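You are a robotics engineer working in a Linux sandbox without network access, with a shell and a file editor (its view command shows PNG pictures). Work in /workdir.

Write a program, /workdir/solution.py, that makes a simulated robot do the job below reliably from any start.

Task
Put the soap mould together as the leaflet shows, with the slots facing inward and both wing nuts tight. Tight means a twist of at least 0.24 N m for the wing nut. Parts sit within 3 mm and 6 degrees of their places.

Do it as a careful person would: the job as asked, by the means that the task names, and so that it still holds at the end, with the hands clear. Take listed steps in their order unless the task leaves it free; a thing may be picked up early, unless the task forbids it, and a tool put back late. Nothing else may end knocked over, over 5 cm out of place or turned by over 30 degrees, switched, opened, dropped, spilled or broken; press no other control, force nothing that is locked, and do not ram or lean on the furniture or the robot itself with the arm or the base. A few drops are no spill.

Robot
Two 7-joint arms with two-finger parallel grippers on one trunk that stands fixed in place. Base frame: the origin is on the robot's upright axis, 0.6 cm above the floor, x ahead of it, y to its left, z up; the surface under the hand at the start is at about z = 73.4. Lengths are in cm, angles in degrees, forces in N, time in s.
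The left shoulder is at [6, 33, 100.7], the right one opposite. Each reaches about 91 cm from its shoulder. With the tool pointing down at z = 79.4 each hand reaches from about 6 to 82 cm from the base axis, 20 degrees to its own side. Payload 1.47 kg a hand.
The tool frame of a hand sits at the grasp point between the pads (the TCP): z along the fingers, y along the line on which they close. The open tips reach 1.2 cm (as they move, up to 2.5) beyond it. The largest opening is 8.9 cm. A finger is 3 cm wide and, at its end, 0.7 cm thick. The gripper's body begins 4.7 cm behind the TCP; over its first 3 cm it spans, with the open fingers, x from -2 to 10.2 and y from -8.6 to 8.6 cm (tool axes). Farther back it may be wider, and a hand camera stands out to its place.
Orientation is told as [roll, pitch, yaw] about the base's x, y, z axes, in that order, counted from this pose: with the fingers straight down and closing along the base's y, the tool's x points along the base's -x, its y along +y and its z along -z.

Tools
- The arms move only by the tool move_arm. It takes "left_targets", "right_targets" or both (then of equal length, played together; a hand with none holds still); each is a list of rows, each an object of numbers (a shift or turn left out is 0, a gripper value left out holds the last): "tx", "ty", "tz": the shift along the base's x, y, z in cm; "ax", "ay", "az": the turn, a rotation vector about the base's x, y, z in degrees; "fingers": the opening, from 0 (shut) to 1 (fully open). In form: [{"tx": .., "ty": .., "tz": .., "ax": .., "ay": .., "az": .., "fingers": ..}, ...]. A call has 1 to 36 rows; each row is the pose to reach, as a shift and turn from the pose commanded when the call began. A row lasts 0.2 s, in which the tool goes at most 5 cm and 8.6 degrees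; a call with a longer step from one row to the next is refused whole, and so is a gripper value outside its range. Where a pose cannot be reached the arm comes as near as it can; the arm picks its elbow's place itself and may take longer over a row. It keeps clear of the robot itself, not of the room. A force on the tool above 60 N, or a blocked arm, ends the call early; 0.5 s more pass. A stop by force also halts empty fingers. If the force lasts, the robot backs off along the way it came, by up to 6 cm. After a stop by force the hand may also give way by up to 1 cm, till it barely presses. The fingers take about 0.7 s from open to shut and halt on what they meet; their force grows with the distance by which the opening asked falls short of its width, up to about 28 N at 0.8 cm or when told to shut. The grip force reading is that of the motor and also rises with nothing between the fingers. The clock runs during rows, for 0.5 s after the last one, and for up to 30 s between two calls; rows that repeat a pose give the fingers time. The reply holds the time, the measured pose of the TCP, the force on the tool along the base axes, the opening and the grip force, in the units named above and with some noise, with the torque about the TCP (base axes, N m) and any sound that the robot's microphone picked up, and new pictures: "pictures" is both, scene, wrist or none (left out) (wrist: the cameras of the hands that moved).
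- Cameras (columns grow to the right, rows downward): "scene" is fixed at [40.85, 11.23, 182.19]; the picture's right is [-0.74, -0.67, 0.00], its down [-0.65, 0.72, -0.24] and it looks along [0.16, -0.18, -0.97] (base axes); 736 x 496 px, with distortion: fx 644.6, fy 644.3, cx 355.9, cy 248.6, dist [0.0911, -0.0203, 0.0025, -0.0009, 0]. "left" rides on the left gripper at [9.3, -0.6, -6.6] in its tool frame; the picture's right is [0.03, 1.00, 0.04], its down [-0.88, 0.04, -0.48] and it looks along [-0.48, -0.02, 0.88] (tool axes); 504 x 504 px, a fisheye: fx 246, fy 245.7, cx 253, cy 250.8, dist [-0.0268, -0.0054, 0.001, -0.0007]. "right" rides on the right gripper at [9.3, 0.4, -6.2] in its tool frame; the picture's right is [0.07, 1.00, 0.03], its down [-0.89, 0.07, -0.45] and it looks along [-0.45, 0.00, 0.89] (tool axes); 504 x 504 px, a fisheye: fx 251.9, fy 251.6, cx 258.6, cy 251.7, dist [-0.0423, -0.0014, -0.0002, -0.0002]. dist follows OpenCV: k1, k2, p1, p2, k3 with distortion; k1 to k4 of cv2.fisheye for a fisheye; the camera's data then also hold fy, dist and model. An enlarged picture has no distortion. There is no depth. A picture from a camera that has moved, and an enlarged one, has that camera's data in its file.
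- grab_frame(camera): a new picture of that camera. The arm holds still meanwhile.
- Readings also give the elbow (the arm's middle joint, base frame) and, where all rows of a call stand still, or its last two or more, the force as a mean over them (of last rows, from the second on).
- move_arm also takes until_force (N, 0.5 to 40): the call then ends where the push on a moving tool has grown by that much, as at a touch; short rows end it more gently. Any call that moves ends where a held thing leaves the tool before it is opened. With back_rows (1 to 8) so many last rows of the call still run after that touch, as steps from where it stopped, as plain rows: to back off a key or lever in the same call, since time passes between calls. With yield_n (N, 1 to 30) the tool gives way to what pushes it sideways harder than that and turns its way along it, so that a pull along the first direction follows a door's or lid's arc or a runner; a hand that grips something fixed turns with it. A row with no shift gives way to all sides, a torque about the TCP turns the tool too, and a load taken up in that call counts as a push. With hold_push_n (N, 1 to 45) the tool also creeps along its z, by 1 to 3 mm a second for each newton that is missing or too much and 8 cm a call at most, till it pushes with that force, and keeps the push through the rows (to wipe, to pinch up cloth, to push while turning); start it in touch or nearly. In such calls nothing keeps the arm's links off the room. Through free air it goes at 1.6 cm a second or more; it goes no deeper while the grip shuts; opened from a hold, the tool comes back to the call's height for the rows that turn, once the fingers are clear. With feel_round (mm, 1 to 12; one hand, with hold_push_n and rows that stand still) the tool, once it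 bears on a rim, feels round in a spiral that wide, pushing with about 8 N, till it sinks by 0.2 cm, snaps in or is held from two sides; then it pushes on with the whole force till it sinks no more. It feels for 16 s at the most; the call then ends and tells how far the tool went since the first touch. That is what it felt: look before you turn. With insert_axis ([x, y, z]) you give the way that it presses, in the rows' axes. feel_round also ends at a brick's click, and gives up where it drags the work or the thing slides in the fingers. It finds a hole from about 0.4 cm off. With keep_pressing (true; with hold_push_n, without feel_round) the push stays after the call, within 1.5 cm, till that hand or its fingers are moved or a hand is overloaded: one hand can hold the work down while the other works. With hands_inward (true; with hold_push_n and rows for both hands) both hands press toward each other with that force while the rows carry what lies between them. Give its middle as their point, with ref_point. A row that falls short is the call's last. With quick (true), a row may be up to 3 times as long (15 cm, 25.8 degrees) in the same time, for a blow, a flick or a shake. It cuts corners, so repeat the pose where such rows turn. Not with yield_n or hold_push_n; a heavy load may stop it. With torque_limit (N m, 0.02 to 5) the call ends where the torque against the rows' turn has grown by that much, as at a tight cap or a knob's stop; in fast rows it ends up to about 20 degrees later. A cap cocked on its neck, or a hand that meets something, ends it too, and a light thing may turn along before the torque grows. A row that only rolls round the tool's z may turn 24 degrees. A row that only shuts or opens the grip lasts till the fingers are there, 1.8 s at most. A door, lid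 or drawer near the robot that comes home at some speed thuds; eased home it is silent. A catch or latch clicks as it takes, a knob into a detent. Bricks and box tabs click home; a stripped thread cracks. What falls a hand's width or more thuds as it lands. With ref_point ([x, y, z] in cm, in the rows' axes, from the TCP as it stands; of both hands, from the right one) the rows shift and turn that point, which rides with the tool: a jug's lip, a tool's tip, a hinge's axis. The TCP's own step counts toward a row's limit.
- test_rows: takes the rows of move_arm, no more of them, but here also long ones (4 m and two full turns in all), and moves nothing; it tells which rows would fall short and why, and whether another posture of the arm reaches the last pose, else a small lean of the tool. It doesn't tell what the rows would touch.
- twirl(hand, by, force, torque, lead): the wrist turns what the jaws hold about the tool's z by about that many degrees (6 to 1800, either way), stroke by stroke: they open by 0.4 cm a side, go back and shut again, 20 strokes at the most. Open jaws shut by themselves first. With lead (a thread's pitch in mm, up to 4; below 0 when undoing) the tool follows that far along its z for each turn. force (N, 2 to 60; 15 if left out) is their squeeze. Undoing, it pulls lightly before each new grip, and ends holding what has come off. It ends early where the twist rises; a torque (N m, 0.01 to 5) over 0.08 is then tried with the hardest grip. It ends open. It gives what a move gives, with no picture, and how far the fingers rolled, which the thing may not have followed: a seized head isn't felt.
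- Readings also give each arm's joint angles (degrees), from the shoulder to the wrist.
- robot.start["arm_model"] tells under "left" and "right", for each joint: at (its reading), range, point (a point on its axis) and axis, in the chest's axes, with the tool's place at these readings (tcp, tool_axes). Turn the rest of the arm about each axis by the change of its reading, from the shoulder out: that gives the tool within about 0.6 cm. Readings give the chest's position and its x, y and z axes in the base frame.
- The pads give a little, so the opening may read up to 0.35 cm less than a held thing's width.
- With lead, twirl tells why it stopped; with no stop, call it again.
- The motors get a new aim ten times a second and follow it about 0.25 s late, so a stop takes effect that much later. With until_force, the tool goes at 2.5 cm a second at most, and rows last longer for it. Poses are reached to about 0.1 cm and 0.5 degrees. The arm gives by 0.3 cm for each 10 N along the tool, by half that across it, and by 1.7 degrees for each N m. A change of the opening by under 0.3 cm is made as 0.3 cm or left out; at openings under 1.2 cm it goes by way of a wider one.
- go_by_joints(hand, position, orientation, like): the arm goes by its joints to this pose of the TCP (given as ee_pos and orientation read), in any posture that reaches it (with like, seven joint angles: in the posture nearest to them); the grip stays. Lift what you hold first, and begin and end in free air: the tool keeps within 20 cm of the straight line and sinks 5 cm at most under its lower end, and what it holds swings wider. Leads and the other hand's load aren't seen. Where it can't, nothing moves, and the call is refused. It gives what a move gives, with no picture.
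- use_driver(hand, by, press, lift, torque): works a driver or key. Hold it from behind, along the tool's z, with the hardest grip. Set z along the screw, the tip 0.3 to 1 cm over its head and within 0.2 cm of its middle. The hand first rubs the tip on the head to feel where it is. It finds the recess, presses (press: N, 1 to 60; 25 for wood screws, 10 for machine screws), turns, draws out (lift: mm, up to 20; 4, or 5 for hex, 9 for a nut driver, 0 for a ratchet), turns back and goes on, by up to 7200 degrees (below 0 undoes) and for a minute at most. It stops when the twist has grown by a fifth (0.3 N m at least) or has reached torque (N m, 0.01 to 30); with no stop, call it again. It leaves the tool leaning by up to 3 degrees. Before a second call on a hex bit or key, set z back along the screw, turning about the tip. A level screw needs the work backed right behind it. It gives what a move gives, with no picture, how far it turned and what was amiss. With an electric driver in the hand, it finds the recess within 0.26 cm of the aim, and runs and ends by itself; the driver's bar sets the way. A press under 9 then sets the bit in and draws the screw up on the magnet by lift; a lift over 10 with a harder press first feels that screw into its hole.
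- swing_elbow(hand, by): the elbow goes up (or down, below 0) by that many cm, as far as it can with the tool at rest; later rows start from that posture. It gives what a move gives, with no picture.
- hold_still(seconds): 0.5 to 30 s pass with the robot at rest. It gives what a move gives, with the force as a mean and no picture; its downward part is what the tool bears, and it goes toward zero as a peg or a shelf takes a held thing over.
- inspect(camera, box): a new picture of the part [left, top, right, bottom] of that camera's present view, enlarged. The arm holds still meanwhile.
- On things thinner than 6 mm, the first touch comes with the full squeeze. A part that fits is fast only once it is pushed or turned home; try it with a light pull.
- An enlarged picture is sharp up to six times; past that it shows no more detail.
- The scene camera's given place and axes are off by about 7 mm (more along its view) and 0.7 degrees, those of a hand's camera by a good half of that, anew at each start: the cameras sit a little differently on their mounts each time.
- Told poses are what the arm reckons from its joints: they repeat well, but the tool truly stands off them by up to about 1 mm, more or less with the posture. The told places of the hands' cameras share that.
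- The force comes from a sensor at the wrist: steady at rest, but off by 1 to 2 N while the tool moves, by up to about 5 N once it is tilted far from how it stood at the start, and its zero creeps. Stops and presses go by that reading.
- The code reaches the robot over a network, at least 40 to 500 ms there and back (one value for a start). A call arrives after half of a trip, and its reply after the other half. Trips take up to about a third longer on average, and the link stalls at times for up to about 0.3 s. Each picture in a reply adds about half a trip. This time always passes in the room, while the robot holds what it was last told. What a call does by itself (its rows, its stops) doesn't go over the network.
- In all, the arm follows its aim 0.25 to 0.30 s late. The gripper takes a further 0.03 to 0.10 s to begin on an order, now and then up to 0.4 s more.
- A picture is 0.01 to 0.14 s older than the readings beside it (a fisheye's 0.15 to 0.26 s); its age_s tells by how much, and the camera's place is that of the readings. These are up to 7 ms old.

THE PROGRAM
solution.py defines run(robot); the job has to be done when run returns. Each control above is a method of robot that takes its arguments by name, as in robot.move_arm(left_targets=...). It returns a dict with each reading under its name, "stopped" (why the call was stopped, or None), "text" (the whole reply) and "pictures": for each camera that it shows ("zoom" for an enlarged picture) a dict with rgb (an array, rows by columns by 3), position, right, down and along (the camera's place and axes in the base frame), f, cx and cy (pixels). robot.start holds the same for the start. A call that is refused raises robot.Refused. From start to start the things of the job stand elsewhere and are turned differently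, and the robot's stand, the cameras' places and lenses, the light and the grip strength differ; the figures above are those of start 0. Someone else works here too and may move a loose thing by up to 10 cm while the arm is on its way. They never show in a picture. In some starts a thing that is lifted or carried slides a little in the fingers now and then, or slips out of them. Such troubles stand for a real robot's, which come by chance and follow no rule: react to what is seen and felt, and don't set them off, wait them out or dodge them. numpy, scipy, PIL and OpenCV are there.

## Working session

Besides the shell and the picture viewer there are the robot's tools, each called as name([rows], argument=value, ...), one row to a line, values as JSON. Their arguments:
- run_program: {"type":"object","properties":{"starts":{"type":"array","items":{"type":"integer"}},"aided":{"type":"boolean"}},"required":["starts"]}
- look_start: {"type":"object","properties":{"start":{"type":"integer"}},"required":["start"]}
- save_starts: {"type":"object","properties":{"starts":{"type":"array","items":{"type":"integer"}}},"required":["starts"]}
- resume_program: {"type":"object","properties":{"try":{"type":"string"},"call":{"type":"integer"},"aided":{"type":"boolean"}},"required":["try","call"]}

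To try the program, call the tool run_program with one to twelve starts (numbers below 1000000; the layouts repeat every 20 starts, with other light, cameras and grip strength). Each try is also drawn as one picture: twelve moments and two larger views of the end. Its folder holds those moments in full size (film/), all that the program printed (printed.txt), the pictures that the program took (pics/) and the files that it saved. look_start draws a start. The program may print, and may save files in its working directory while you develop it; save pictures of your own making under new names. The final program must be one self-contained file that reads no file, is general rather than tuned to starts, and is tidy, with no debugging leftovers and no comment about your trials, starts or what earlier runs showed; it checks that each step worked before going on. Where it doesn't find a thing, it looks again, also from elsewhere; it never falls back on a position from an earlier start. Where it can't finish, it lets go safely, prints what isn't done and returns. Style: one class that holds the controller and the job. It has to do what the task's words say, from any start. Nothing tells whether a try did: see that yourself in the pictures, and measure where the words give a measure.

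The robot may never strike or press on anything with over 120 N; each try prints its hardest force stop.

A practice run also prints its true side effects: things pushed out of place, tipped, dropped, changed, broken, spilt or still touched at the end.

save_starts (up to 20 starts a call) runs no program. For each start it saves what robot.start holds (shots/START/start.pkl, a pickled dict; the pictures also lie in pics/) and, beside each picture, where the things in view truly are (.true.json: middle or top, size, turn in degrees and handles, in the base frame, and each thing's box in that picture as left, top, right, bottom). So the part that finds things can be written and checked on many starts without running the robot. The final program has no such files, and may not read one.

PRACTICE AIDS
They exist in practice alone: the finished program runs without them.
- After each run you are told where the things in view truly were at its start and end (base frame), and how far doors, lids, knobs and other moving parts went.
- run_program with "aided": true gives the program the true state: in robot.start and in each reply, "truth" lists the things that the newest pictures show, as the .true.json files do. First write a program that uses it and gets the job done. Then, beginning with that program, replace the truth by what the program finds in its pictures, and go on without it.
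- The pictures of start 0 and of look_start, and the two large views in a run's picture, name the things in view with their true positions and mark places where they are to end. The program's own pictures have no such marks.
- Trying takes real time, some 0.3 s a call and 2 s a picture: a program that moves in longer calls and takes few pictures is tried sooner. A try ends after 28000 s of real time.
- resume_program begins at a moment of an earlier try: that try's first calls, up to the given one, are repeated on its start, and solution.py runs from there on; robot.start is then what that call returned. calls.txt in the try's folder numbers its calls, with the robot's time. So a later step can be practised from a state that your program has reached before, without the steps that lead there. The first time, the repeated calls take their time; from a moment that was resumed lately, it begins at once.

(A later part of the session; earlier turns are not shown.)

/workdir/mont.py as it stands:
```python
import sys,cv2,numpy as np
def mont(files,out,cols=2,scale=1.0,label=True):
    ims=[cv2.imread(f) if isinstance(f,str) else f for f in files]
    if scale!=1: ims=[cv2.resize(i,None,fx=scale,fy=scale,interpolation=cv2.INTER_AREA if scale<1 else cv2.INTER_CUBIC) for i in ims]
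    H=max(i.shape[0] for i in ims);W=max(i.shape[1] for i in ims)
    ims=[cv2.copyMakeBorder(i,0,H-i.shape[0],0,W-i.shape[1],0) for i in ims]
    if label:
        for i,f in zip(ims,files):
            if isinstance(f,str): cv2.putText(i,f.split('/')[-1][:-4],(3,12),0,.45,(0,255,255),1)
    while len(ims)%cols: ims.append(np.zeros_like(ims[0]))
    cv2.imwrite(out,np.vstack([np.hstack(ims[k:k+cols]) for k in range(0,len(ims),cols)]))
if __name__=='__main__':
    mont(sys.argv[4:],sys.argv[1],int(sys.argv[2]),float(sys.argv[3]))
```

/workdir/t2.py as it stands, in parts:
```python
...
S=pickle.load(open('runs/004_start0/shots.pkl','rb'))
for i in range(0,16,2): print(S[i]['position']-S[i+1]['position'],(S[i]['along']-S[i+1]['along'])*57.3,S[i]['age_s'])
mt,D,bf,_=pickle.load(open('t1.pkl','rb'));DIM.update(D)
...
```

```bash
cd /workdir && mkdir -p old && cp -r src old/src0 && mv t?.py t?.pkl dev0.py old/ && rm src/* && cat > src/a_geom.py <<'EOF'
"""Puts the soap mould together: boards, end boards, dividers, yokes and wing nuts, in the leaflet's order.

Things are found by fitting the edges of their models to pictures from the hand cameras.
Lengths are in cm and angles in degrees.
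"""
from functools import lru_cache
from itertools import product
from types import SimpleNamespace as Record

import cv2
import numpy as np
from scipy.ndimage import gaussian_filter1d, maximum_filter
from scipy.spatial import ConvexHull
from scipy.spatial.transform import Rotation

X, Y, Z = np.eye(3)
DOWN = np.diag([-1.0, 1.0, -1.0])


# ---------------------------------------------------------------- poses

def turn(axis, degrees=1.0):
    """Rotation matrix about a unit axis, or by a rotation vector."""
    return cv2.Rodrigues(np.radians(np.asarray(axis, float) * degrees))[0]


def rotvec(rotation):
    return Rotation.from_matrix(rotation).as_rotvec(degrees=True)


def pose(position=(0, 0, 0), rotation=np.eye(3)):
    matrix = np.eye(4)
    matrix[:3, :3], matrix[:3, 3] = rotation, position
    return matrix


def inverse(frame):
    return pose(-frame[:3, :3].T @ frame[:3, 3], frame[:3, :3].T)


def carry(frame, points):
    """Points of a frame in its parent's axes."""
    return np.asarray(points, float) @ frame[:3, :3].T + frame[:3, 3]


def shifted(frame, shift):
    """The pose, shifted along its parent's axes."""
    return pose(frame[:3, 3] + shift, frame[:3, :3])


def nudged(frame, step):
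    """The pose after a step (shift and rotation vector) in its own axes."""
    return frame @ pose(step[:3], turn(step[3:]))


def between(one, other, share):
    """The pose so far along the way from one pose to the other."""
    step = inverse(one) @ other
    return nudged(one, share * np.r_[step[:3, 3], rotvec(step[:3, :3])])


def gap(one, other):
    """Distance and angle between two poses."""
    cosine = (np.trace(one[:3, :3].T @ other[:3, :3]) - 1) / 2
    return norm(one[:3, 3] - other[:3, 3]), np.degrees(np.arccos(np.clip(cosine, -1, 1)))


def norm(vectors):
    return np.sqrt(np.square(vectors).sum(-1))


def unit(vectors):
    return vectors / np.maximum(norm(vectors), 1e-12)[..., None]


def heading(vectors):
    return np.degrees(np.arctan2(vectors[..., 1], vectors[..., 0]))


def angle(one, other):
    return np.degrees(np.arccos(np.clip(unit(one) @ unit(other), -1, 1)))


def swing(one, other):
    """The shortest rotation vector that takes one direction to the other."""
    return unit(np.cross(one, other)) * angle(one, other)


def wrapped(degrees):
    return (degrees + 180) % 360 - 180


def without(things, *left_out):
    return [thing for thing in things if not any(thing is other for other in left_out)]


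EOF
cat > src/b_shapes.py <<'EOF'
# ---------------------------------------------------------------- shapes

EDGE_STEP = 0.06
BASE_TOP, GROOVE_FLOOR, GROOVE_Y, STUD_X, STUD_TOP = 2.0, 1.2, 3.35, 13.95, 9.8
BOARD_HEIGHT, END_X, DIVIDER_X = 5.9, 11.95, 5.8
BOARD_TOP = GROOVE_FLOOR + BOARD_HEIGHT
YOKE_FEET, YOKE_HEIGHT = 1.2, 2.4
WING = [(0.55, 0.25), (1.28, 0.51), (1.87, 1.39), (1.77, 2.16), (1.1, 2.15), (0.55, 1.03)]


def both(half):
    return -half, half


def block(xs, ys, zs, top=0.0, corner=0.0):
    """Corner points of a box, with chamfers round its top and down its corners."""
    points = []
    for (z, inset), (x, sx), (y, sy) in product([(zs[0], 0), (zs[1] - top, 0), (zs[1], top)],
                                                [(min(xs), 1), (max(xs), -1)], [(min(ys), 1), (max(ys), -1)]):
        points += [(x + sx * (inset + corner), y + sy * inset, z), (x + sx * inset, y + sy * (inset + corner), z)]
    return points


def lathe(profile, x=0.0, phase=0.0):
    """Corner points of an upright body of revolution, from (radius, height) pairs."""
    return [(x + r * np.cos(a), r * np.sin(a), z) for r, z in profile for a in (np.arange(16) + phase) * np.pi / 8]


def pieces_of(kind):
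    """Convex pieces of a thing at its nominal size; the origin is the middle of its foot."""
    sides = (-1, 1)
    if kind == "base":
        rim = dict(zs=(0.5, BASE_TOP), top=0.1, corner=0.3)
        stud = [(0.3, STUD_TOP - 1.8), (0.3, STUD_TOP - 0.1), (0.2, STUD_TOP)]
        return ([block(both(16.5), both(5.75), (0, GROOVE_FLOOR), corner=0.3),
                 block(both(16.2), both(2.7), (0.5, BASE_TOP), top=0.1)]
                + [block(both(16.5), (4.0 * s, 5.75 * s), **rim) for s in sides]
                + [block((15.25 * s, 16.5 * s), both(5.75), **rim) for s in sides]
                + [lathe(stud, STUD_X * s) for s in sides]
                + [lathe([(0.26, 1), (0.26, STUD_TOP - 1.8)], STUD_X * s) for s in sides])
    if kind == "board":
        cuts = [0.2, DIVIDER_X - 0.2, DIVIDER_X + 0.2, END_X - 0.55, END_X + 0.55, 15.2]
        return ([block(both(15.2), (-0.6, 0.2), (0, BOARD_HEIGHT), top=0.09)]
                + [block(s * np.array(cuts[k:k + 2]), both(0.6), (0, BOARD_HEIGHT), top=0.09)
                   for s in sides for k in (0, 2, 4)])
    if kind == "end board":
        return [block(both(0.5), both(3.1), (0, 5.0), top=0.08)]
    if kind == "divider":
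        return [block(both(0.15), both(3.1), (0, 5.0)), block(both(0.15), both(1.7), (1, 6.8))]
    if kind == "yoke":
        return ([block(both(1.1), both(5.1), (YOKE_FEET, YOKE_HEIGHT), top=0.1, corner=0.2)]
                + [block(both(1.05), (4.05 * s, 5.0 * s), (0, YOKE_FEET + 0.1)) for s in sides])
    if kind == "wing nut":
        return ([lathe([(0.75, 0), (0.79, 0.04), (0.79, 0.96), (0.75, 1.0)], phase=0.5)]
                + [[(s * x, y, z) for x, z in WING for y in both(0.15)] for s in sides])
    if kind == "plate rack":
        return [block(both(10), both(4.5), (0, 2.4), top=0.1, corner=0.2)]
    if kind == "board rack":
        return ([block(both(7), both(1.2), (0, 0.8))]
                + [block((5.75 * s, 8.25 * s), both(5), (0, 0.8)) for s in sides]
                + [block((5.75 * s, 8.25 * s), ys, (0, 2.4), top=0.08)
                   for s in sides for ys in ((-5, -3.48), both(2.12), (3.48, 5))])
    if kind == "finger":
        knuckle = [(0.3, -3.7), (1.25, -2.8), (4.2, -6.0), (4.2, -8.0), (0.3, -8.0)]
        return [block(both(1.58), (0, 0.72), (-3.7, 0.06), top=0.05), block(both(1.58), (0.3, 1.25), (-4.5, -1.55)),
                [(x, y, z) for x in both(1.7) for y, z in knuckle]]
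    if kind == "palm":
        return [block(both(2.4), both(4.9), (-8, -4.7)) + block(both(3.8), both(5.2), (-17, -8))]
    if kind == "cuff":
        camera = [(8.1, -5.7), (10.5, -7.0), (11.8, -9.5), (4.7, -18), (3.5, -16)]
        return [[(x, y, z) for x, z in camera for y in both(2.8)], block((-6.3, -3), both(2), (-17, -8.3)),
                block(both(4.8), both(4.8), (-31, -16), corner=2.8)]
    raise KeyError(kind)


def depth(shape, points):
    """How far points lie inside a shape (above 0) or, at least, outside it (below 0)."""
    return -np.min([(points @ planes[:, :3].T + planes[:, 3]).max(1) for planes in shape.planes], axis=0)


def edge_rows(hull, step):
    """Rows of point, tangent and the two face normals along the edges of a convex hull."""
    edges = {}
    for face, corners in enumerate(hull.simplices):
        for k, other in enumerate(hull.neighbors[face]):
            normals = hull.equations[[face, other], :3]
            if normals[0] @ normals[1] < 0.9999:
                edges[tuple(sorted(np.delete(corners, k)))] = normals.ravel()
    for ends, normals in edges.items():
        a, b = hull.points[list(ends)]
        count = max(1, int(norm(b - a) / step))
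        along = (np.arange(count)[:, None] + 0.5) / count
        yield np.hstack([a + along * (b - a), np.tile(np.r_[unit(b - a), normals], (count, 1))])


def ring_rows(radius, height, facing):
    """The same rows for the rim of an upright hole."""
    angles = np.arange(0, 2 * np.pi, EDGE_STEP / radius)
    cos, sin, one = np.cos(angles), np.sin(angles), np.ones_like(angles)
    return np.c_[radius * cos, radius * sin, height * one, -sin, cos, 0 * one,
                 0 * one, 0 * one, facing * one, -cos, -sin, 0 * one]


def make_shape(pieces):
    """A union of convex pieces; its skin is a set of points along all their edges."""
    hulls = [ConvexHull(piece) for piece in pieces]
    corners = np.vstack([hull.points[hull.vertices] for hull in hulls])
    low, high = corners.min(0), corners.max(0)
    skin = np.vstack([corners] + [rows[:, :3] for hull in hulls for rows in edge_rows(hull, 0.35)])
    return Record(hulls=hulls, planes=[np.unique(hull.equations.round(7), axis=0) for hull in hulls], skin=skin,
                  corners=corners, low=low, high=high, middle=(low + high) / 2, radius=norm(high - low) / 2)


@lru_cache(None)
def shape_of(kind):
    return make_shape(pieces_of(kind))


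@lru_cache(None)
def edges_of(kind):
    """Closely spaced points on the edges that a thing can show: not those inside it or on its flat seams."""
    shape = shape_of(kind)
    rows = np.vstack([rows for hull in shape.hulls for rows in edge_rows(hull, EDGE_STEP)])
    across = np.cross(rows[:, 3:6], rows[:, 6:9])
    filled = sum(depth(shape, rows[:, :3] + 0.01 * (np.cos(a) * rows[:, 6:9] + np.sin(a) * across)) > -1e-4
                 for a in (np.arange(36) + 0.25) * np.pi / 18)
    holes = {"yoke": [(0.47, YOKE_HEIGHT, 1)], "wing nut": [(0.33, 0, -1), (0.33, 1.0, 1)]}.get(kind, [])
    rows = np.vstack([rows[(filled != 18) & (filled < 35)]] + [ring_rows(*hole) for hole in holes])
    normals = rows[:, 6:].reshape(-1, 2, 3)
    return Record(points=rows[:, :3], tangents=rows[:, 3:6], normals=normals,
                  smooth=(normals[:, 0] * normals[:, 1]).sum(1) > 0.85, rank=np.arange(len(rows)) * 0.6180339887 % 1)


# ---------------------------------------------------------------- things

def make_thing(kind, frame, scale=1.0, shape=None):
    return Record(kind=kind, shape=shape or shape_of(kind), frame=frame, scale=scale, support=0.0)


def moved(thing, frame):
    """A copy of the thing at another pose."""
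    return make_thing(thing.kind, frame, thing.scale, thing.shape)


def outward(thing, points):
    """Points of a thing's model in the base frame."""
    return carry(thing.frame, np.asarray(points, float) * thing.scale)


def inward(thing, points):
    return (points - thing.frame[:3, 3]) @ thing.frame[:3, :3] / thing.scale


def middle(thing):
    return outward(thing, thing.shape.middle)


def corners(things):
    return np.vstack([outward(thing, thing.shape.corners) for thing in things])


def hides(thing, points, eye, margin=-0.012):
    """Whether the thing, grown by the margin, lies between each point and the eye."""
    shape, points = thing.shape, inward(thing, points)
    rays = inward(thing, eye) - points
    share = np.clip(((shape.middle - points) * rays).sum(1) / (rays * rays).sum(1), 0, 1)
    near = np.flatnonzero(norm(points + share[:, None] * rays - shape.middle) < shape.radius + margin + 0.1)
    hidden = np.zeros(len(points), bool)
    for planes in shape.planes:
        if not len(near):
            break
        rate = rays[near] @ planes[:, :3].T
        rate[np.abs(rate) < 1e-9] = 1e-9
        cross = (margin - points[near] @ planes[:, :3].T - planes[:, 3]) / rate
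        hit = np.where(rate < 0, cross, 0).max(1) < np.where(rate > 0, cross, 1).min(1).clip(None, 1)
        hidden[near[hit]] = True
        near = near[~hit]
    return hidden


def touches(one, other, margin):
    """Whether two things come nearer to each other than the margin."""
    if norm(middle(one) - middle(other)) > one.shape.radius * one.scale + other.shape.radius * other.scale + margin:
        return False
    for a, b in ((one, other), (other, one)):
        points = inward(b, outward(a, a.shape.skin))
        points = points[((points > b.shape.low - margin) & (points < b.shape.high + margin)).all(1)]
        if len(points) and depth(b.shape, points).max() > -margin:
            return True
    return False


EOF
cat > src/c_view.py <<'EOF'
# ---------------------------------------------------------------- pictures

MOUNT_SPREAD = np.array([0.4, 0.4, 0.4, 0.45, 0.45, 0.45])
STANCE_SPREAD = np.array([0.04, 0.04, 0.04, 0.06, 0.06, 0.06])


def camera_pose(picture):
    u, _, vt = np.linalg.svd(np.c_[picture["right"], picture["down"], picture["along"]])
    return pose(picture["position"], u @ vt)


def make_lens(picture):
    return Record(size=np.array(np.shape(picture["rgb"])[1::-1]), centre=np.array([picture["cx"], picture["cy"]]),
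                  focal=np.array([picture["f"], picture.get("fy", picture["f"])]),
                  fisheye=picture["dist"] if picture.get("model") == "fisheye" else None)


def make_stance(told, mount, blinds):
    """Where a camera stood: its told pose, its mount's correction, the arm's own error, and what blocked it."""
    return Record(told=told, mount=mount, slack=np.zeros(6), blinds=blinds)


def make_view(picture, stance):
    rgb = np.asarray(picture["rgb"], np.float32)
    return Record(lens=make_lens(picture), stance=stance, tones=np.log(cv2.GaussianBlur(rgb, (0, 0), 0.7) + 25))


def eye_of(stance):
    return nudged(stance.told, stance.mount + stance.slack)


def project(lens, eye, points):
    """Pixels of points in the base frame, for a camera at that pose."""
    local = (points - eye[:3, 3]) @ eye[:3, :3]
    if lens.fisheye is None:
        gain = 1 / np.maximum(local[..., 2], 1e-3)
    else:
        radius = np.maximum(norm(local[..., :2]), 1e-9)
        theta = np.minimum(np.arctan2(radius, local[..., 2]), 1.3)
        gain = theta * np.polyval(np.r_[lens.fisheye[::-1], 1], theta ** 2) / radius
    return local[..., :2] * gain[..., None] * lens.focal + lens.centre


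def shows(lens, pixels):
    inside = ((pixels > 4) & (pixels < lens.size - 5)).all(-1)
    return inside if lens.fisheye is None else inside & (norm(pixels - lens.centre) < 0.48 * lens.size[0])


def sample(image, pixels):
    pixels = np.clip(pixels, -1e4, 1e4).astype(np.float32)
    return cv2.remap(image, pixels[..., 0], pixels[..., 1], cv2.INTER_LINEAR, borderMode=cv2.BORDER_REPLICATE)


def facing(thing, eye):
    """Which of a thing's edge points would be drawn as seen from a point, were nothing in the way."""
    edges = edges_of(thing.kind)
    faces = (edges.normals * (inward(thing, eye) - edges.points)[:, None]).sum(2) > 0
    return np.where(edges.smooth, faces[:, 0] != faces[:, 1], faces.any(1))


def outline(view, thing, scenery, spacing=6.0):
    """Points and tangents, in the model's axes, of the thing's edges that a view shows, so many pixels apart."""
    edges, eye = edges_of(thing.kind), eye_of(view.stance)
    index = np.flatnonzero(facing(thing, eye[:3, 3]))
    pixels = project(view.lens, eye, outward(thing, edges.points[index]))
    ahead = project(view.lens, eye, outward(thing, edges.points[index] + EDGE_STEP * edges.tangents[index]))
    index = index[shows(view.lens, pixels) & (edges.rank[index] < norm(ahead - pixels) / spacing)]
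    screens = [(other, -0.012) for other in [thing] + without(scenery, thing)]
    for other, margin in screens + [(blind, 0.1) for blind in view.stance.blinds]:
        if len(index):
            index = index[~hides(other, outward(thing, edges.points[index]), eye[:3, 3], margin)]
    return edges.points[index], edges.tangents[index]


def make_match(view, thing, scenery, doubt):
    """The picture edges that lie near a thing's edges, which may be off by about so many cm."""
    points, tangents = outline(view, thing, scenery)
    if not len(points):
        return None
    eye, places = eye_of(view.stance), outward(thing, points)
    pixels = project(view.lens, eye, places)
    along = unit(project(view.lens, eye, outward(thing, points + 0.01 * tangents)) - pixels)
    normals = along[:, ::-1] * [1, -1]
    sigma = np.clip(doubt * view.lens.focal[0] / np.median(norm(places - eye[:3, 3])), 0.9, 40)
    offsets = np.arange(-int(2.5 * sigma) - 4, int(2.5 * sigma) + 5)
    lines = pixels[:, None] + offsets[:, None] * normals[:, None]
    profiles = np.array([sample(view.tones, lines + k * along[:, None]) for k in (-3, -1.5, 0, 1.5, 3)])
    slopes = gaussian_filter1d(profiles, 0.7, axis=2, order=1, mode="nearest")
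    slope, drift = norm(slopes.mean(0)), norm(slopes[0] + slopes[1] - slopes[3] - slopes[4]) / 4
    before, here, after = slope[:, :-2], slope[:, 1:-1], slope[:, 2:]
    peaks = np.where((here >= before) & (here > after), here - 0.5 * drift[:, 1:-1], 0).clip(0)
    tops = offsets[1:-1] + np.clip(0.5 * (before - after) / np.minimum(before - 2 * here + after, -1e-9), -0.5, 0.5)
    best = np.argsort(-peaks, axis=1)[:, :6]
    peaks = np.take_along_axis(peaks, best, 1)
    return Record(view=view, thing=thing, points=points, pixels=pixels, normals=normals, sigma=sigma,
                  offsets=np.take_along_axis(tops, best, 1), strengths=peaks ** 2 / (peaks ** 2 + 0.05 ** 2))


def residuals(match, eye):
    """For a match's points: their places, how far off their picture edges they are, weights and gradients."""
    places = outward(match.thing, match.points)
    probes = project(match.view.lens, eye, places + 1e-3 * np.eye(4, 3, -1)[:, None])
    probes = ((probes - match.pixels) * match.normals).sum(2)
    errors = probes[0][:, None] - match.offsets
    votes = match.strengths * np.exp(-0.5 * (errors / match.sigma) ** 2)
    total, match.support = votes.sum(1), votes.max(1)
    weights = total / (total + 0.3) / (2 * match.sigma) ** 2
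    return places, (votes * errors).sum(1) / (total + 1e-9), weights, (probes[1:] - probes[0]).T / 1e-3


def leverage(frame, places, gradients):
    """How residuals change with a step of the frame that their points ride on."""
    gradients, arms = gradients @ frame[:3, :3], (places - frame[:3, 3]) @ frame[:3, :3]
    return np.c_[gradients, np.radians(np.cross(arms, gradients))]


def group(things, spread, frame=None):
    """Things that move as one, by about this spread of shifts and turns along the frame's axes."""
    frame = pose(middle(things[0])) if frame is None else frame
    return Record(things=things, spread=np.asarray(spread, float), frame=frame, step=np.zeros(6))


def fit(views, groups, scenery, doubt, mounts=(), rescale=False):
    """Moves the groups till their edges lie on the views' edges, and notes each thing's support (0 to 1).

    The given camera mounts are corrected along with them, and so is the things' common size, if asked.
    """
    stances = list({id(view.stance): view.stance for view in views}.values())
    growth = np.zeros(1)
    unknowns = ([(each.step, each.spread) for each in groups] + [(mount, MOUNT_SPREAD) for mount in mounts]
                + [(stance.slack, STANCE_SPREAD) for stance in stances if len(stances) > 1]
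                + [(growth, [0.05])] * rescale)
    slots = {id(values): 6 * k + np.arange(len(values)) for k, (values, _) in enumerate(unknowns)}
    prior = np.concatenate([spread for _, spread in unknowns]) ** -2.0
    things = [(thing, each) for each in groups for thing in each.things]
    scenery = without(scenery, *(thing for thing, _ in things)) + [thing for thing, _ in things]
    for sigma in np.geomspace(doubt, 0.02, 2 + int(np.log(doubt / 0.02) / 0.6)):
        matches = [(make_match(view, thing, scenery, sigma), each) for view in views for thing, each in things]
        matches = [(match, each) for match, each in matches if match]
        for _ in range(5):
            normal, pull = np.diag(prior), prior * np.concatenate([values for values, _ in unknowns])
            eyes = {id(stance): eye_of(stance) for stance in stances}
            for match, each in matches:
                stance = match.view.stance
                places, errors, weights, gradients = residuals(match, eyes[id(stance)])
                of_eye = -leverage(eyes[id(stance)], places, gradients)
                of_size = (gradients * (places - each.frame[:3, 3])).sum(1, keepdims=True)
                parts = [(slots[id(values)], columns) for values, columns in
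                         ((each.step, leverage(each.frame, places, gradients)), (stance.mount, of_eye),
                          (stance.slack, of_eye), (growth, of_size)) if id(values) in slots]
                index, jacobian = np.concatenate([p[0] for p in parts]), np.hstack([p[1] for p in parts])
                normal[np.ix_(index, index)] += jacobian.T @ (jacobian * weights[:, None])
                pull[index] += jacobian.T @ (weights * errors)
            steps = -1.3 * np.linalg.solve(normal, pull)
            for values, _ in unknowns:
                values += steps[slots[id(values)]]
            factor = 1 + steps[-1] if rescale else 1
            for each in groups:
                before, each.frame = inverse(each.frame), nudged(each.frame, steps[slots[id(each.step)]])
                for thing in each.things:
                    local = before @ thing.frame
                    thing.frame = each.frame @ pose(local[:3, 3] * factor, local[:3, :3])
                    thing.scale *= factor
    for thing, _ in things:
        seen = np.concatenate([np.zeros(5)] + [match.support for match, _ in matches if match.thing is thing])
        thing.support, thing.seen = seen.mean(), len(seen) - 5
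    return np.concatenate([np.zeros(5)] + [match.support for match, _ in matches]).mean()


def from_above(view, xs, ys, height):
    """The view's tones on a level grid, and which cells it shows."""
    grid = np.stack(np.meshgrid(xs, ys, [height], indexing="ij"), -1)[:, :, 0]
    pixels = project(view.lens, eye_of(view.stance), grid)
    return sample(view.tones, pixels), shows(view.lens, pixels)


def edge_maps(view, xs, ys, height):
    """For twelve directions: how much each cell of a level grid looks like an edge across that direction."""
    tones, shown = from_above(view, xs, ys, height)
    tones = cv2.GaussianBlur(tones, (0, 0), 0.6)
    dx, dy = np.gradient(tones, axis=(0, 1))
    xx, xy, yy = (cv2.GaussianBlur((a * b).sum(2), (0, 0), 0.8) for a, b in ((dx, dx), (dx, dy), (dy, dy)))
    sharpness = np.hypot(xx - yy, 2 * xy)
    strength, direction = shown * sharpness / (xx + yy + 0.06 ** 2), np.arctan2(2 * xy, xx - yy)
    maps = [(strength * np.cos(direction - k * np.pi / 6).clip(0) ** 2).astype(np.float32) for k in range(12)]
    return [each - 0.7 * cv2.blur(each, (13, 13)) for each in maps]


def search(view, things, centre, half, sweep, count):
    """The likeliest shifts and turns over the table for things that are given standing at x = y = 0."""
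    cell, points, tangents = 0.2, [], []
    for thing in things:
        edges = edges_of(thing.kind)
        places, along = outward(thing, edges.points), edges.tangents @ thing.frame[:3, :3].T
        index = np.flatnonzero(facing(thing, middle(thing) + 300 * Z) & (np.abs(along[:, 2]) < 0.3))
        for other, side in product(things, (X, -X, Y, -Y)):
            index = index[~hides(other, places[index], middle(thing) + 300 * Z + 150 * side)]
        index = index[np.argsort(edges.rank[index])[:120 // len(things) + 10]]
        points, tangents = points + [places[index]], tangents + [along[index]]
    points, normals = np.vstack(points), heading(np.vstack(tangents)) + 90
    levels = np.round((points[:, 2] - points[:, 2].max()) / 0.5) * 0.5 + points[:, 2].max() - 0.05
    radius = norm(points[:, :2]).max()
    rim, (nx, ny) = int(radius / cell) + 2, (2 * np.asarray(half) / cell).astype(int)
    xs, ys = (centre[k] - half[k] + cell * np.arange(-rim, n + rim) for k, n in enumerate((nx, ny)))
    maps = {level: edge_maps(view, xs, ys, level) for level in set(levels)}
    turns = np.arange(0, sweep, min(8.0, np.degrees(0.4 / radius)))
    best, best_turn = np.full((nx, ny), -1e9, np.float32), np.zeros((nx, ny))
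    for yaw in turns:
        total = np.zeros((nx, ny), np.float32)
        cells = np.round((points @ turn(Z, yaw).T)[:, :2] / cell).astype(int) + rim
        for level, way, (i, j) in zip(levels, np.round((normals + yaw) / 15).astype(int) % 12, cells):
            total += maps[level][way][i:i + nx, j:j + ny]
        best_turn[total > best] = yaw
        np.maximum(best, total, out=best)
    peaks = np.argwhere(best == maximum_filter(best, 9))
    peaks = peaks[np.argsort(-best[tuple(peaks.T)])[:count]]
    return [(best[i, j] / len(points), pose((xs[i + rim], ys[j + rim], 0), turn(Z, best_turn[i, j]))) for i, j in peaks]


EOF
cat > src/d_arm.py <<'EOF'
# ---------------------------------------------------------------- the arm

FULL_OPENING, PAD_HALF = 8.87, 1.5
UPPER_ARM, FOREARM, FOREARM_DIP, WRIST_OFFSET, HAND_LENGTH, LINK_RADIUS = 29.8, 35.1, 12.75, 7.6, 24.7, 6.0
STRETCH, ROLL_RANGE = 64.2, 166.0


def tip_of(opening):
    """How far the fingertips reach beyond the TCP."""
    return np.sqrt(5.5 ** 2 - (opening / 2 - 0.9) ** 2) - 3.0


def gripper(tool, opening):
    """The two fingers, the palm and the cuff with the camera."""
    finger = pose((0, opening / 2, tip_of(opening)))
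    return [make_thing("finger", tool @ finger), make_thing("finger", tool @ pose(rotation=turn(Z, 180)) @ finger),
            make_thing("palm", tool), make_thing("cuff", tool)]


def pointing(position, yaw, lean=np.zeros(3)):
    """A tool pose: fingers down, turned about the vertical, then leaned by a level rotation vector."""
    return pose(position, turn(lean) @ turn(Z, yaw) @ DOWN)


def yaw_and_lean(tool):
    lean = swing(-Z, tool[:3, 2])
    return heading(-turn(-lean) @ tool[:3, 0]), lean


def posture(shoulder, tool):
    """About how the arm stands, elbow up, for a tool pose."""
    fingers = tool[:3, 2]
    wrist = flange = tool[:3, 3] - HAND_LENGTH * fingers
    for _ in range(4):
        reach = wrist - shoulder
        stretch, side = norm(reach), unit(np.array([-reach[1], reach[0], 0]))
        bend = np.degrees(np.arccos(min(1, (FOREARM ** 2 + stretch ** 2 - UPPER_ARM ** 2) / (2 * FOREARM * stretch))))
        forearm = turn(side, bend + FOREARM_DIP) @ reach / stretch
        offset = unit(forearm - (forearm @ fingers) * fingers)
        wrist = flange - WRIST_OFFSET * offset
    elbow = wrist - FOREARM * turn(side, -FOREARM_DIP) @ forearm
    return Record(stretch=norm(wrist - shoulder), links=np.linspace(wrist, elbow, 6), flex=angle(forearm, fingers),
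                  roll=heading(offset @ tool[:3, :3]), outward=np.array([side[1], -side[0], 0]))


def in_reach(stand):
    return 22 < stand.stretch < STRETCH + 0.1 and 12 < stand.flex < 150 and abs(stand.roll) < ROLL_RANGE


def drawn_in(shoulder, tool):
    """The tool pose, brought toward the shoulder as far as it is out of reach."""
    for _ in range(4):
        stand = posture(shoulder, tool)
        if stand.stretch <= STRETCH:
            break
        tool = shifted(tool, -1.1 * (stand.stretch - STRETCH) * stand.outward)
    return tool


def line(start, end, step=4.0, swivel=7.0):
    """Poses along the straight way to a pose, without the first."""
    distance, degrees = gap(start, end)
    count = int(max(distance / step, degrees / swivel)) + 1
    return [between(start, end, k / count) for k in range(1, count + 1)]


def arc(start, end, laps, bow):
    """Poses along a way that bows out by a vector and turns the short way round, or by so many laps more."""
    (yaw, lean), (last_yaw, last_lean) = yaw_and_lean(start), yaw_and_lean(end)
    sweep, shift = wrapped(last_yaw - yaw) + 360 * laps, end[:3, 3] - start[:3, 3]
    count = int(max((norm(shift) + 4 * norm(bow)) / 4.0, np.hypot(sweep, norm(last_lean - lean)) / 6.5)) + 1
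    shares = np.cumsum(np.r_[0.3, 0.7, np.ones(count - 1), 0.7, 0.3]) / (count + 1)
    return [pointing(start[:3, 3] + s * shift + 4 * s * (1 - s) * bow, yaw + s * sweep, lean + s * (last_lean - lean))
            for s in shares]


def rows_for(start, tools):
    """The rows of move_arm that lead through these poses."""
    rows, last = [], np.zeros(3)
    for tool in tools:
        spin = rotvec(tool[:3, :3] @ start[:3, :3].T)
        axis = unit(spin if norm(spin) > 1e-6 else last)
        last = min((spin + 360 * laps * axis for laps in (-2, -1, 0, 1)), key=lambda each: norm(each - last))
        rows.append(dict(zip(("tx", "ty", "tz", "ax", "ay", "az"), np.r_[tool[:3, 3] - start[:3, 3], last].tolist())))
    return rows


EOF
cat > lib.py <<'EOF'
import pickle,sys,time,json,glob,os
for f in ('a_geom','b_shapes','c_view','d_arm'): exec(compile(open(f'/workdir/src/{f}.py').read(),f'/workdir/src/{f}.py','exec'))
from mont import mont
np.set_printoptions(precision=3,suppress=True,linewidth=170)
EOF
python3 - <<'EOF'
exec(open('/workdir/lib.py').read())
t=time.time()
for k in ('base','board','end board','divider','yoke','wing nut','plate rack','board rack'):
    e=edges_of(k); print(k,len(e.points),len(shape_of(k).skin),round(time.time()-t,2))
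for k in('finger','palm','cuff'): print(k,len(shape_of(k).skin))
print(tip_of(0),tip_of(8.87))
t=time.time();p=posture(np.array([6,33,100.7]),pointing((44.49,12.74,101.1),0));print(p,time.time()-t)
for s in range(20):
    S=pickle.load(open(f'/workdir/shots/{s}/start.pkl','rb'))
    print(s,S['left_ee_pos'],S['left_orientation'][2],S['left_joint angles'],S['right_ee_pos'],S['right_joint angles'])
EOF
```

```text
base 13736 4152 0.74
board 6302 1618 0.88
end board 1040 186 0.88
divider 892 248 0.89
yoke 1766 366 0.91
wing nut 934 280 0.93
plate rack 3170 570 0.94
board rack 5084 1220 1.07
finger 343
palm 434
cuff 970
2.4258639865002145 1.2135228728464265
namespace(stretch=np.float64(43.80148990321867), links=array([[ 37.765,  16.28 , 125.8  ],
       [ 31.608,  19.521, 126.736],
       [ 25.452,  22.761, 127.672],
       [ 19.295,  26.002, 128.608],
       [ 13.139,  29.242, 129.543],
       [  6.982,  32.483, 130.479]]), flex=np.float64(69.58885411969356), roll=np.float64(-152.23900538176582), outward=array([ 0.885, -0.466,  0.   ])) 0.00047206878662109375
0 [44.49, 12.74, 101.1] 0.0 [47.6, -8.5, -18.7, 118.4, -2.9, 69.7, -149.8] [37.88, -26.58, 110.49] [85.1, -50.5, -42.9, 118.9, -32.3, 100.7, -132.3]
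1 [44.87, 11.29, 102.03] 0.0 [35.2, -6.2, -5.7, 115.0, -0.7, 71.4, -150.2] [43.25, -31.3, 105.98] [68.0, -36.4, -48.7, 120.8, -26.4, 85.5, -152.1]
2 [39.39, 24.33, 107.37] 0.0 [45.4, -28.9, -23.5, 124.0, -11.2, 83.1, -154.0] [45.01, -10.83, 102.27] [30.9, -5.7, -1.2, 114.0, -0.1, 71.7, -150.3]
3 [37.26, 58.04, 102.24] 0.0 [-44.1, -15.0, 4.8, 123.3, 1.3, 71.6, 140.1] [41.82, -19.79, 102.77] [65.6, -24.8, -38.0, 125.4, -15.5, 75.1, -145.8]
4 [37.5, 11.44, 108.39] 0.0 [51.6, -19.4, -14.2, 116.6, -4.8, 82.3, -141.1] [37.63, -26.87, 111.13] [81.9, -48.5, -41.6, 118.2, -30.4, 100.5, -134.6]
5 [36.84, 13.15, 108.86] -0.1 [44.0, -21.8, -9.0, 118.3, -3.3, 83.3, -144.1] [41.45, -20.4, 102.96] [65.5, -26.3, -38.0, 126.0, -16.3, 75.8, -145.6]
6 [44.24, 13.66, 104.98] -0.1 [60.5, -11.6, -30.5, 113.8, -6.0, 76.3, -148.1] [37.99, -26.42, 106.05] [62.4, -39.6, -36.1, 128.2, -22.1, 86.0, -145.3]
7 [38.9, 4.45, 104.82] 0.0 [37.1, -8.5, 3.6, 112.8, 0.6, 75.7, -139.5] [40.65, -42.95, 109.56] [-55.0, -26.8, 29.5, 117.5, 12.9, 86.5, 151.0]
8 [37.54, 11.25, 110.76] 0.1 [51.4, -18.5, -13.6, 112.0, -4.3, 86.0, -141.2] [40.83, -21.77, 103.12] [64.8, -29.2, -38.0, 127.3, -17.9, 77.0, -145.4]
9 [44.34, 13.2, 103.92] 0.0 [54.4, -10.3, -24.8, 115.0, -4.5, 74.4, -148.9] [59.09, -30.54, 101.55] [119.6, -47.3, -87.0, 92.8, -47.2, 90.3, -146.3]
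10 [45.22, 28.44, 110.68] 0.0 [94.4, -45.3, -55.9, 107.4, -36.8, 99.7, -138.9] [38.86, -4.93, 109.73] [35.9, -8.8, 4.2, 105.1, 0.6, 83.7, -140.1]
11 [46.23, 0.05, 103.45] 0.0 [27.3, 8.2, 13.0, 96.1, -1.8, 75.9, -139.4] [40.57, -38.19, 108.82] [-63.1, -35.0, 38.9, 120.0, 21.1, 88.7, 149.8]
12 [38.28, 7.87, 110.31] -0.2 [43.8, -13.1, -5.0, 108.3, -1.3, 84.8, -141.1] [38.88, -30.28, 110.09] [78.9, -50.0, -44.0, 118.9, -32.8, 99.9, -139.2]
13 [40.9, 21.68, 106.56] 0.0 [70.7, -30.9, -40.4, 121.5, -19.5, 83.4, -143.1] [43.12, -16.77, 106.5] [65.6, -18.3, -35.7, 115.6, -10.7, 79.6, -146.8]
14 [37.92, 9.67, 109.22] 0.0 [48.3, -16.2, -10.2, 112.8, -2.9, 83.2, -141.1] [51.74, -29.93, 102.38] [94.7, -30.0, -75.5, 110.4, -29.6, 79.3, -152.6]
15 [37.02, 12.84, 108.02] 0.0 [43.8, -21.3, -8.7, 119.2, -3.2, 81.8, -143.9] [40.13, -23.04, 109.99] [88.2, -42.8, -46.9, 115.9, -29.9, 95.6, -133.0]
16 [44.35, 13.19, 104.43] 0.1 [60.0, -10.8, -29.9, 114.1, -5.5, 75.2, -147.9] [43.29, -24.08, 105.66] [87.5, -40.0, -53.9, 119.1, -31.3, 87.6, -137.4]
17 [46.24, -1.3, 105.57] -0.1 [30.4, 10.0, 11.3, 90.4, -2.0, 79.7, -138.2] [40.98, -34.23, 102.19] [70.1, -49.1, -51.4, 129.4, -36.4, 87.1, -147.1]
18 [43.63, 15.47, 105.76] 0.1 [49.9, -13.6, -22.0, 115.2, -5.1, 77.5, -150.4] [43.57, -22.44, 106.69] [89.5, -37.1, -54.2, 116.3, -29.4, 87.8, -137.1]
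19 [40.61, 22.24, 105.14] 0.0 [70.1, -32.3, -40.8, 124.4, -20.6, 81.8, -142.9] [44.28, -21.02, 102.32] [92.6, -36.1, -59.4, 121.2, -30.7, 80.7, -135.5]
```

```bash
cd /workdir && python3 - <<'EOF'
import re
p='src/d_arm.py'; s=open(p).read()
s=s[:s.index('def rows_for')]+'''def rows_for(start, tools):
    """The rows of move_arm for as many of these poses as fit into one call."""
    steps = np.array([np.r_[tool[:3, 3] - start[:3, 3], rotvec(tool[:3, :3] @ start[:3, :3].T)] for tool in tools[:36]])
    jumps = np.flatnonzero(norm(np.diff(steps[:, 3:], axis=0)) > 8.5)
    return [dict(zip(("tx", "ty", "tz", "ax", "ay", "az"), step))
            for step in steps[:jumps[0] + 1 if len(jumps) else None].tolist()]


'''
open(p,'w').write(s)
p='src/b_shapes.py'; s=open(p).read()
s=s[:s.index('def touches')]+'''def touches(one, other, margin):
    """Whether two things come nearer to each other than the margin."""
    for a, b in ((one, other), (other, one)):
        box = inward(b, outward(a, a.shape.box))
        if (box.min(0) > b.shape.high + margin).any() or (box.max(0) < b.shape.low - margin).any():
            return False
    return any(reaches(b, outward(a, a.shape.skin), margin) for a, b in ((one, other), (other, one)))


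def reaches(thing, points, margin):
    """Whether the thing comes nearer to any of the points than the margin."""
    points = inward(thing, points)
    points = points[((points > thing.shape.low - margin) & (points < thing.shape.high + margin)).all(1)]
    return len(points) > 0 and depth(thing.shape, points).max() > -margin


'''
s=s.replace("""corners=corners, low=low, high=high, middle=(low + high) / 2, radius=norm(high - low) / 2)""","""corners=corners, low=low, high=high, box=np.array(list(product(*zip(low, high)))),
                  middle=(low + high) / 2, radius=norm(high - low) / 2)""")
open(p,'w').write(s)
EOF
cat > src/e_motion.py <<'EOF'
# ---------------------------------------------------------------- the job

TABLE_GUESS, SURVEY_HEIGHT = 73.4, 34.0


class MouldJob:
    """Drives the two arms and builds the mould."""

    def __init__(self, robot):
        self.robot, self.reading = robot, robot.start
        self.left, self.right = self.arms = [self.describe_arm("left", 1), self.describe_arm("right", -1)]
        self.table, self.scale = TABLE_GUESS, 1.0
        self.things, self.screens, self.survey = [], [], []
        self.base = None

    # ------------------------------------------------------------ moving

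    def describe_arm(self, name, side):
        arm = Record(name=name, side=side, mount=np.zeros(6), load=None, grip=None, parked=False, trust=3)
        picture = self.reading["pictures"][name]
        arm.shoulder = np.add(self.reading["chest position"], self.reading["arm_model"][name]["point"][0])
        arm.aim, arm.lens = self.tool(arm), make_lens(picture)
        arm.camera = inverse(arm.aim) @ camera_pose(picture)
        return arm

    def read(self, arm, name):
        return np.array(self.reading[f"{arm.name}_{name}"], float)

    def tool(self, arm):
        """The measured pose of an arm's TCP."""
        rotation = Rotation.from_euler("xyz", self.read(arm, "orientation"), degrees=True).as_matrix()
        return pose(self.read(arm, "ee_pos"), rotation @ DOWN)

    def note(self, reply):
        self.reading = reply
        for arm in self.arms:
            if arm.load:
                arm.load.frame = self.tool(arm) @ arm.grip
        return reply

    def play(self, arm, tools, opening=None, **options):
        """Moves through the poses and tells whether the arm got to the last one.

        Rows count from the commanded pose, which is tracked in arm.aim and kept true by the readings.
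        """
        arm.parked = False
        while tools:
            rows = rows_for(arm.aim, tools)
            if opening is not None:
                rows[0]["fingers"] = float(np.clip(opening / FULL_OPENING, 0, 1))
            reply = self.note(self.robot.move_arm(**{f"{arm.name}_targets": rows}, **options))
            aim, tools = tools[len(rows) - 1], tools[len(rows):]
            distance, degrees = gap(aim, self.tool(arm))
            if reply["stopped"] or distance > 0.8 or degrees > 3:
                arm.aim, arm.trust = self.tool(arm), 1
                return False
            arm.aim = aim
        if norm(self.read(arm, "force")) < 5:
            arm.trust = min(arm.trust + 1, 8)
            arm.aim = between(arm.aim, self.tool(arm), 1 / arm.trust)
        return True

    def slide(self, arm, end, step=2.0, opening=None, **options):
        """Moves along a straight line, and waits for the arm to settle."""
        return self.play(arm, line(arm.aim, end, step) + [end], opening, **options)

    def set_fingers(self, arm, opening):
        self.play(arm, [arm.aim], opening)
        return float(self.read(arm, "opening"))

    def obstacles(self, *left_out):
        return without(self.things + self.screens, *left_out)

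    def blocked(self, arm, tool, opening, obstacles, margin, load=None):
        """Whether the arm at this pose, or a thing in its hand given in the tool's axes, would touch anything."""
        links = posture(arm.shoulder, tool).links
        if links[:, 2].min() < self.table + LINK_RADIUS + 1 or any(reaches(o, links, LINK_RADIUS + 1) for o in obstacles):
            return True
        movers = gripper(tool, opening) + ([moved(load, tool @ load.frame)] if load else [])
        for mover, extra in zip(movers, (0, 0, 0.4, 0.8, 0)):
            if corners([mover])[:, 2].min() < self.table + min(margin, 0.3) + extra - 0.1:
                return True
            if any(touches(mover, other, margin + extra) for other in obstacles):
                return True
        return False

    def route(self, arm, start, end, opening, obstacles, load=None):
        """Poses of the lowest free way up, over and down between two tool poses, or None."""
        home = unit((arm.shoulder - end[:3, 3]) * [1, 0, 0])
        for rise, bow, laps in product((0, 2, 4, 7, 10, 14, 18, 24), (0, 8, 18), (0, 1, -1)):
            level = max(start[2, 3], end[2, 3]) + rise
            first, last = (drawn_in(arm.shoulder, shifted(tool, (level - tool[2, 3]) * Z)) for tool in (start, end))
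            over = [drawn_in(arm.shoulder, tool) for tool in arc(first, last, laps, bow * home)]
            stands = [posture(arm.shoulder, tool) for tool in [first] + over]
            rolls = np.array([stand.roll for stand in stands])
            if (np.abs(np.diff(rolls)).max() > 30 or np.abs(rolls).max() > max(ROLL_RANGE, abs(rolls[0]) + 1)
                    or not all(22 < stand.stretch and 12 < stand.flex < 150 for stand in stands)):
                continue
            probes = [(tool, 1.8) for tool in over[2:-3]]
            probes += [(tool, 0.4) for tool in line(start, first, 1.5)[1:] + line(end, last, 1.5)[:-1]]
            order = np.argsort(np.arange(len(probes)) * 0.618 % 1)
            if not any(self.blocked(arm, probes[k][0], opening, obstacles, probes[k][1], load) for k in order):
                return line(start, first, 3.0) + over + line(last, end, 3.0)
        return None

    def held(self, arm):
        """What the arm holds, in the tool's axes."""
        return moved(arm.load, arm.grip) if arm.load else None

    def go(self, arm, end, opening=None):
        """Goes to a pose by a free way and tells whether it got there."""
        other = self.right if arm is self.left else self.left
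        if not other.parked:
            self.park(other)
        return self.travel(arm, end, opening)

    def travel(self, arm, end, opening=None):
        widest = max(float(self.read(arm, "opening")), opening or 0)
        way = self.route(arm, arm.aim, end, widest, self.obstacles(arm.load), self.held(arm))
        return way is not None and self.play(arm, way + [end, end], opening)

    def park(self, arm):
        spot = (32, 50 * arm.side, self.table + SURVEY_HEIGHT)
        arm.parked = self.travel(arm, pointing(spot, heading(spot - arm.shoulder) + 180))

    def unfold(self, arm):
        """Turns the hand away from the end of its range and raises the elbow, as the arm's model has it."""
        roll = self.read(arm, "joint angles")[6]
        axis = self.robot.start["arm_model"][arm.name]["axis"][6]
        top = shifted(arm.aim, (self.table + SURVEY_HEIGHT - arm.aim[2, 3]) * Z)
        self.slide(arm, pose(top[:3, 3], turn(axis, np.clip(roll, -70, 70) - roll) @ top[:3, :3]))
        try:
            self.note(self.robot.swing_elbow(hand=arm.name, by=30))
        except self.robot.Refused:
            pass
        arm.aim, arm.trust = self.tool(arm), 1

    # ------------------------------------------------------------ looking

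    def look(self, arm, *patches):
        """Views from where the arm stands: one enlarged on each set of points, or the whole picture for None."""
        tool = self.tool(arm)
        blinds = gripper(tool, float(self.read(arm, "opening")))[:3]
        stance, views = make_stance(tool @ arm.camera, arm.mount, blinds), []
        for points in patches:
            if points is None:
                picture = self.note(self.robot.grab_frame(camera=arm.name))["pictures"][arm.name]
            else:
                pixels = project(arm.lens, eye_of(stance), points).clip(20, arm.lens.size - 20)
                half = np.clip(0.5 * np.ptp(pixels, axis=0).max() + 6, 42, 150)
                centre = np.clip((pixels.min(0) + pixels.max(0)) / 2, half, arm.lens.size - 1 - half)
                box = np.r_[centre - half, centre + half].tolist()
                picture = self.note(self.robot.inspect(camera=arm.name, box=box))["pictures"]["zoom"]
            stance.told = camera_pose(picture)
            views.append(make_view(picture, stance))
        return views

    def overlook(self, arm, spot, height, roll, tilt=0.0):
        """A tool pose so high over the table, with the camera facing a spot; roll 0 has the camera outermost."""
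        spot = np.r_[spot[:2], self.table]
        yaw = heading(spot - arm.shoulder) + 180 + roll
        ahead = turn(Z, yaw) @ X
        tool = pointing((0, 0, height), yaw, tilt * np.cross(ahead, Z))
        eye = carry(tool, arm.camera[:3, 3])
        return drawn_in(arm.shoulder, shifted(tool, spot - eye * [1, 1, 0] - ahead * eye[2] * np.tan(np.radians(8 + tilt))))

    def square(self, spot, half):
        return np.array([(spot[0] + dx, spot[1] + dy, self.table) for dx, dy in product(both(half), repeat=2)])

    def look_over_table(self, arm):
        for x, y in ((42, 42), (70, 42), (70, 14), (42, 14)):
            spot = (x, y * arm.side)
            if self.go(arm, self.overlook(arm, spot, SURVEY_HEIGHT, 0)):
                self.survey.append(Record(spot=spot, arm=arm, views=self.look(arm, None, self.square(spot, 16))))

    def look_round(self, arm, thing):
        """Views of a long thing's two halves from four sides."""
        views, points = [], corners([thing])
        along = inward(thing, points)[:, 0]
        halves = [np.vstack([points[side * along > 0], middle(thing)]) for side in (-1, 1)]
        for roll, tilt in ((-125, 12), (-40, -10), (45, 15), (130, -8)):
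            if self.go(arm, self.overlook(arm, middle(thing), SURVEY_HEIGHT - 6, roll, tilt)):
                views += self.look(arm, *halves)
        return views

EOF
cat > collect.py <<'EOF'

import pickle,time
def pack(v):
    return dict(lens=v.lens.__dict__,told=v.stance.told,sid=id(v.stance),blinds=[(b.kind,b.frame) for b in v.stance.blinds],png=v.png,hand=v.hand)
_mv=make_view
def make_view(picture,stance):
    v=_mv(picture,stance); v.png=cv2.imencode('.png',np.asarray(picture['rgb'])[...,::-1])[1]; v.hand='left' if stance.mount is JOB.left.mount else 'right'; return v
def run(robot):
    global JOB
    j=JOB=MouldJob(robot)
    _play=j.play
    def play(arm,tools,*a,**k):
        ok=_play(arm,tools,*a,**k); p=posture(arm.shoulder,j.tool(arm))
        print(arm.name,len(tools),ok,j.reading['stopped'],np.round(j.tool(arm)[:3,3],1),j.read(arm,'joint angles'),round(p.roll),round(j.reading['t']),round(time.process_time(),1)); return ok
    j.play=play
    for a in j.arms: j.unfold(a)
    for a in j.arms: j.look_over_table(a)
    B=pickle.loads(BASES)
    key=tuple(np.round(robot.start['left_ee_pos'][:2],1))
    b=min(B,key=lambda b:norm(np.array(b[0])-key))
    base=make_thing('base',pose((b[1][0],b[1][1],j.table),turn(Z,b[2])),0.97)
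    cal=j.look_round(j.right,base)+j.look_round(j.left,base)
    pickle.dump(dict(survey=[(s.spot,[pack(v) for v in s.views]) for s in j.survey],cal=[pack(v) for v in cal]),open('data.pkl','wb'))
EOF
python3 - <<'EOF'
import pickle,json,glob
B=[]
for s in range(20):
    S=pickle.load(open(f'/workdir/shots/{s}/start.pkl','rb'))
    for f in glob.glob(f'/workdir/shots/{s}/pics/*.true.json'):
        t=[t for t in json.load(open(f))['things'] if t['name']=='mould base']
        if t: B.append((list(S['left_ee_pos'][:2]),t[0]['centre'],t[0]['yaw']));break
print(len(B))
open('/workdir/collect.py','a').write('BASES='+repr(pickle.dumps(B))+'\n')
EOF
cat src/[a-e]_*.py collect.py > solution.py; python3 -c "import solution"
```

```text
20
```

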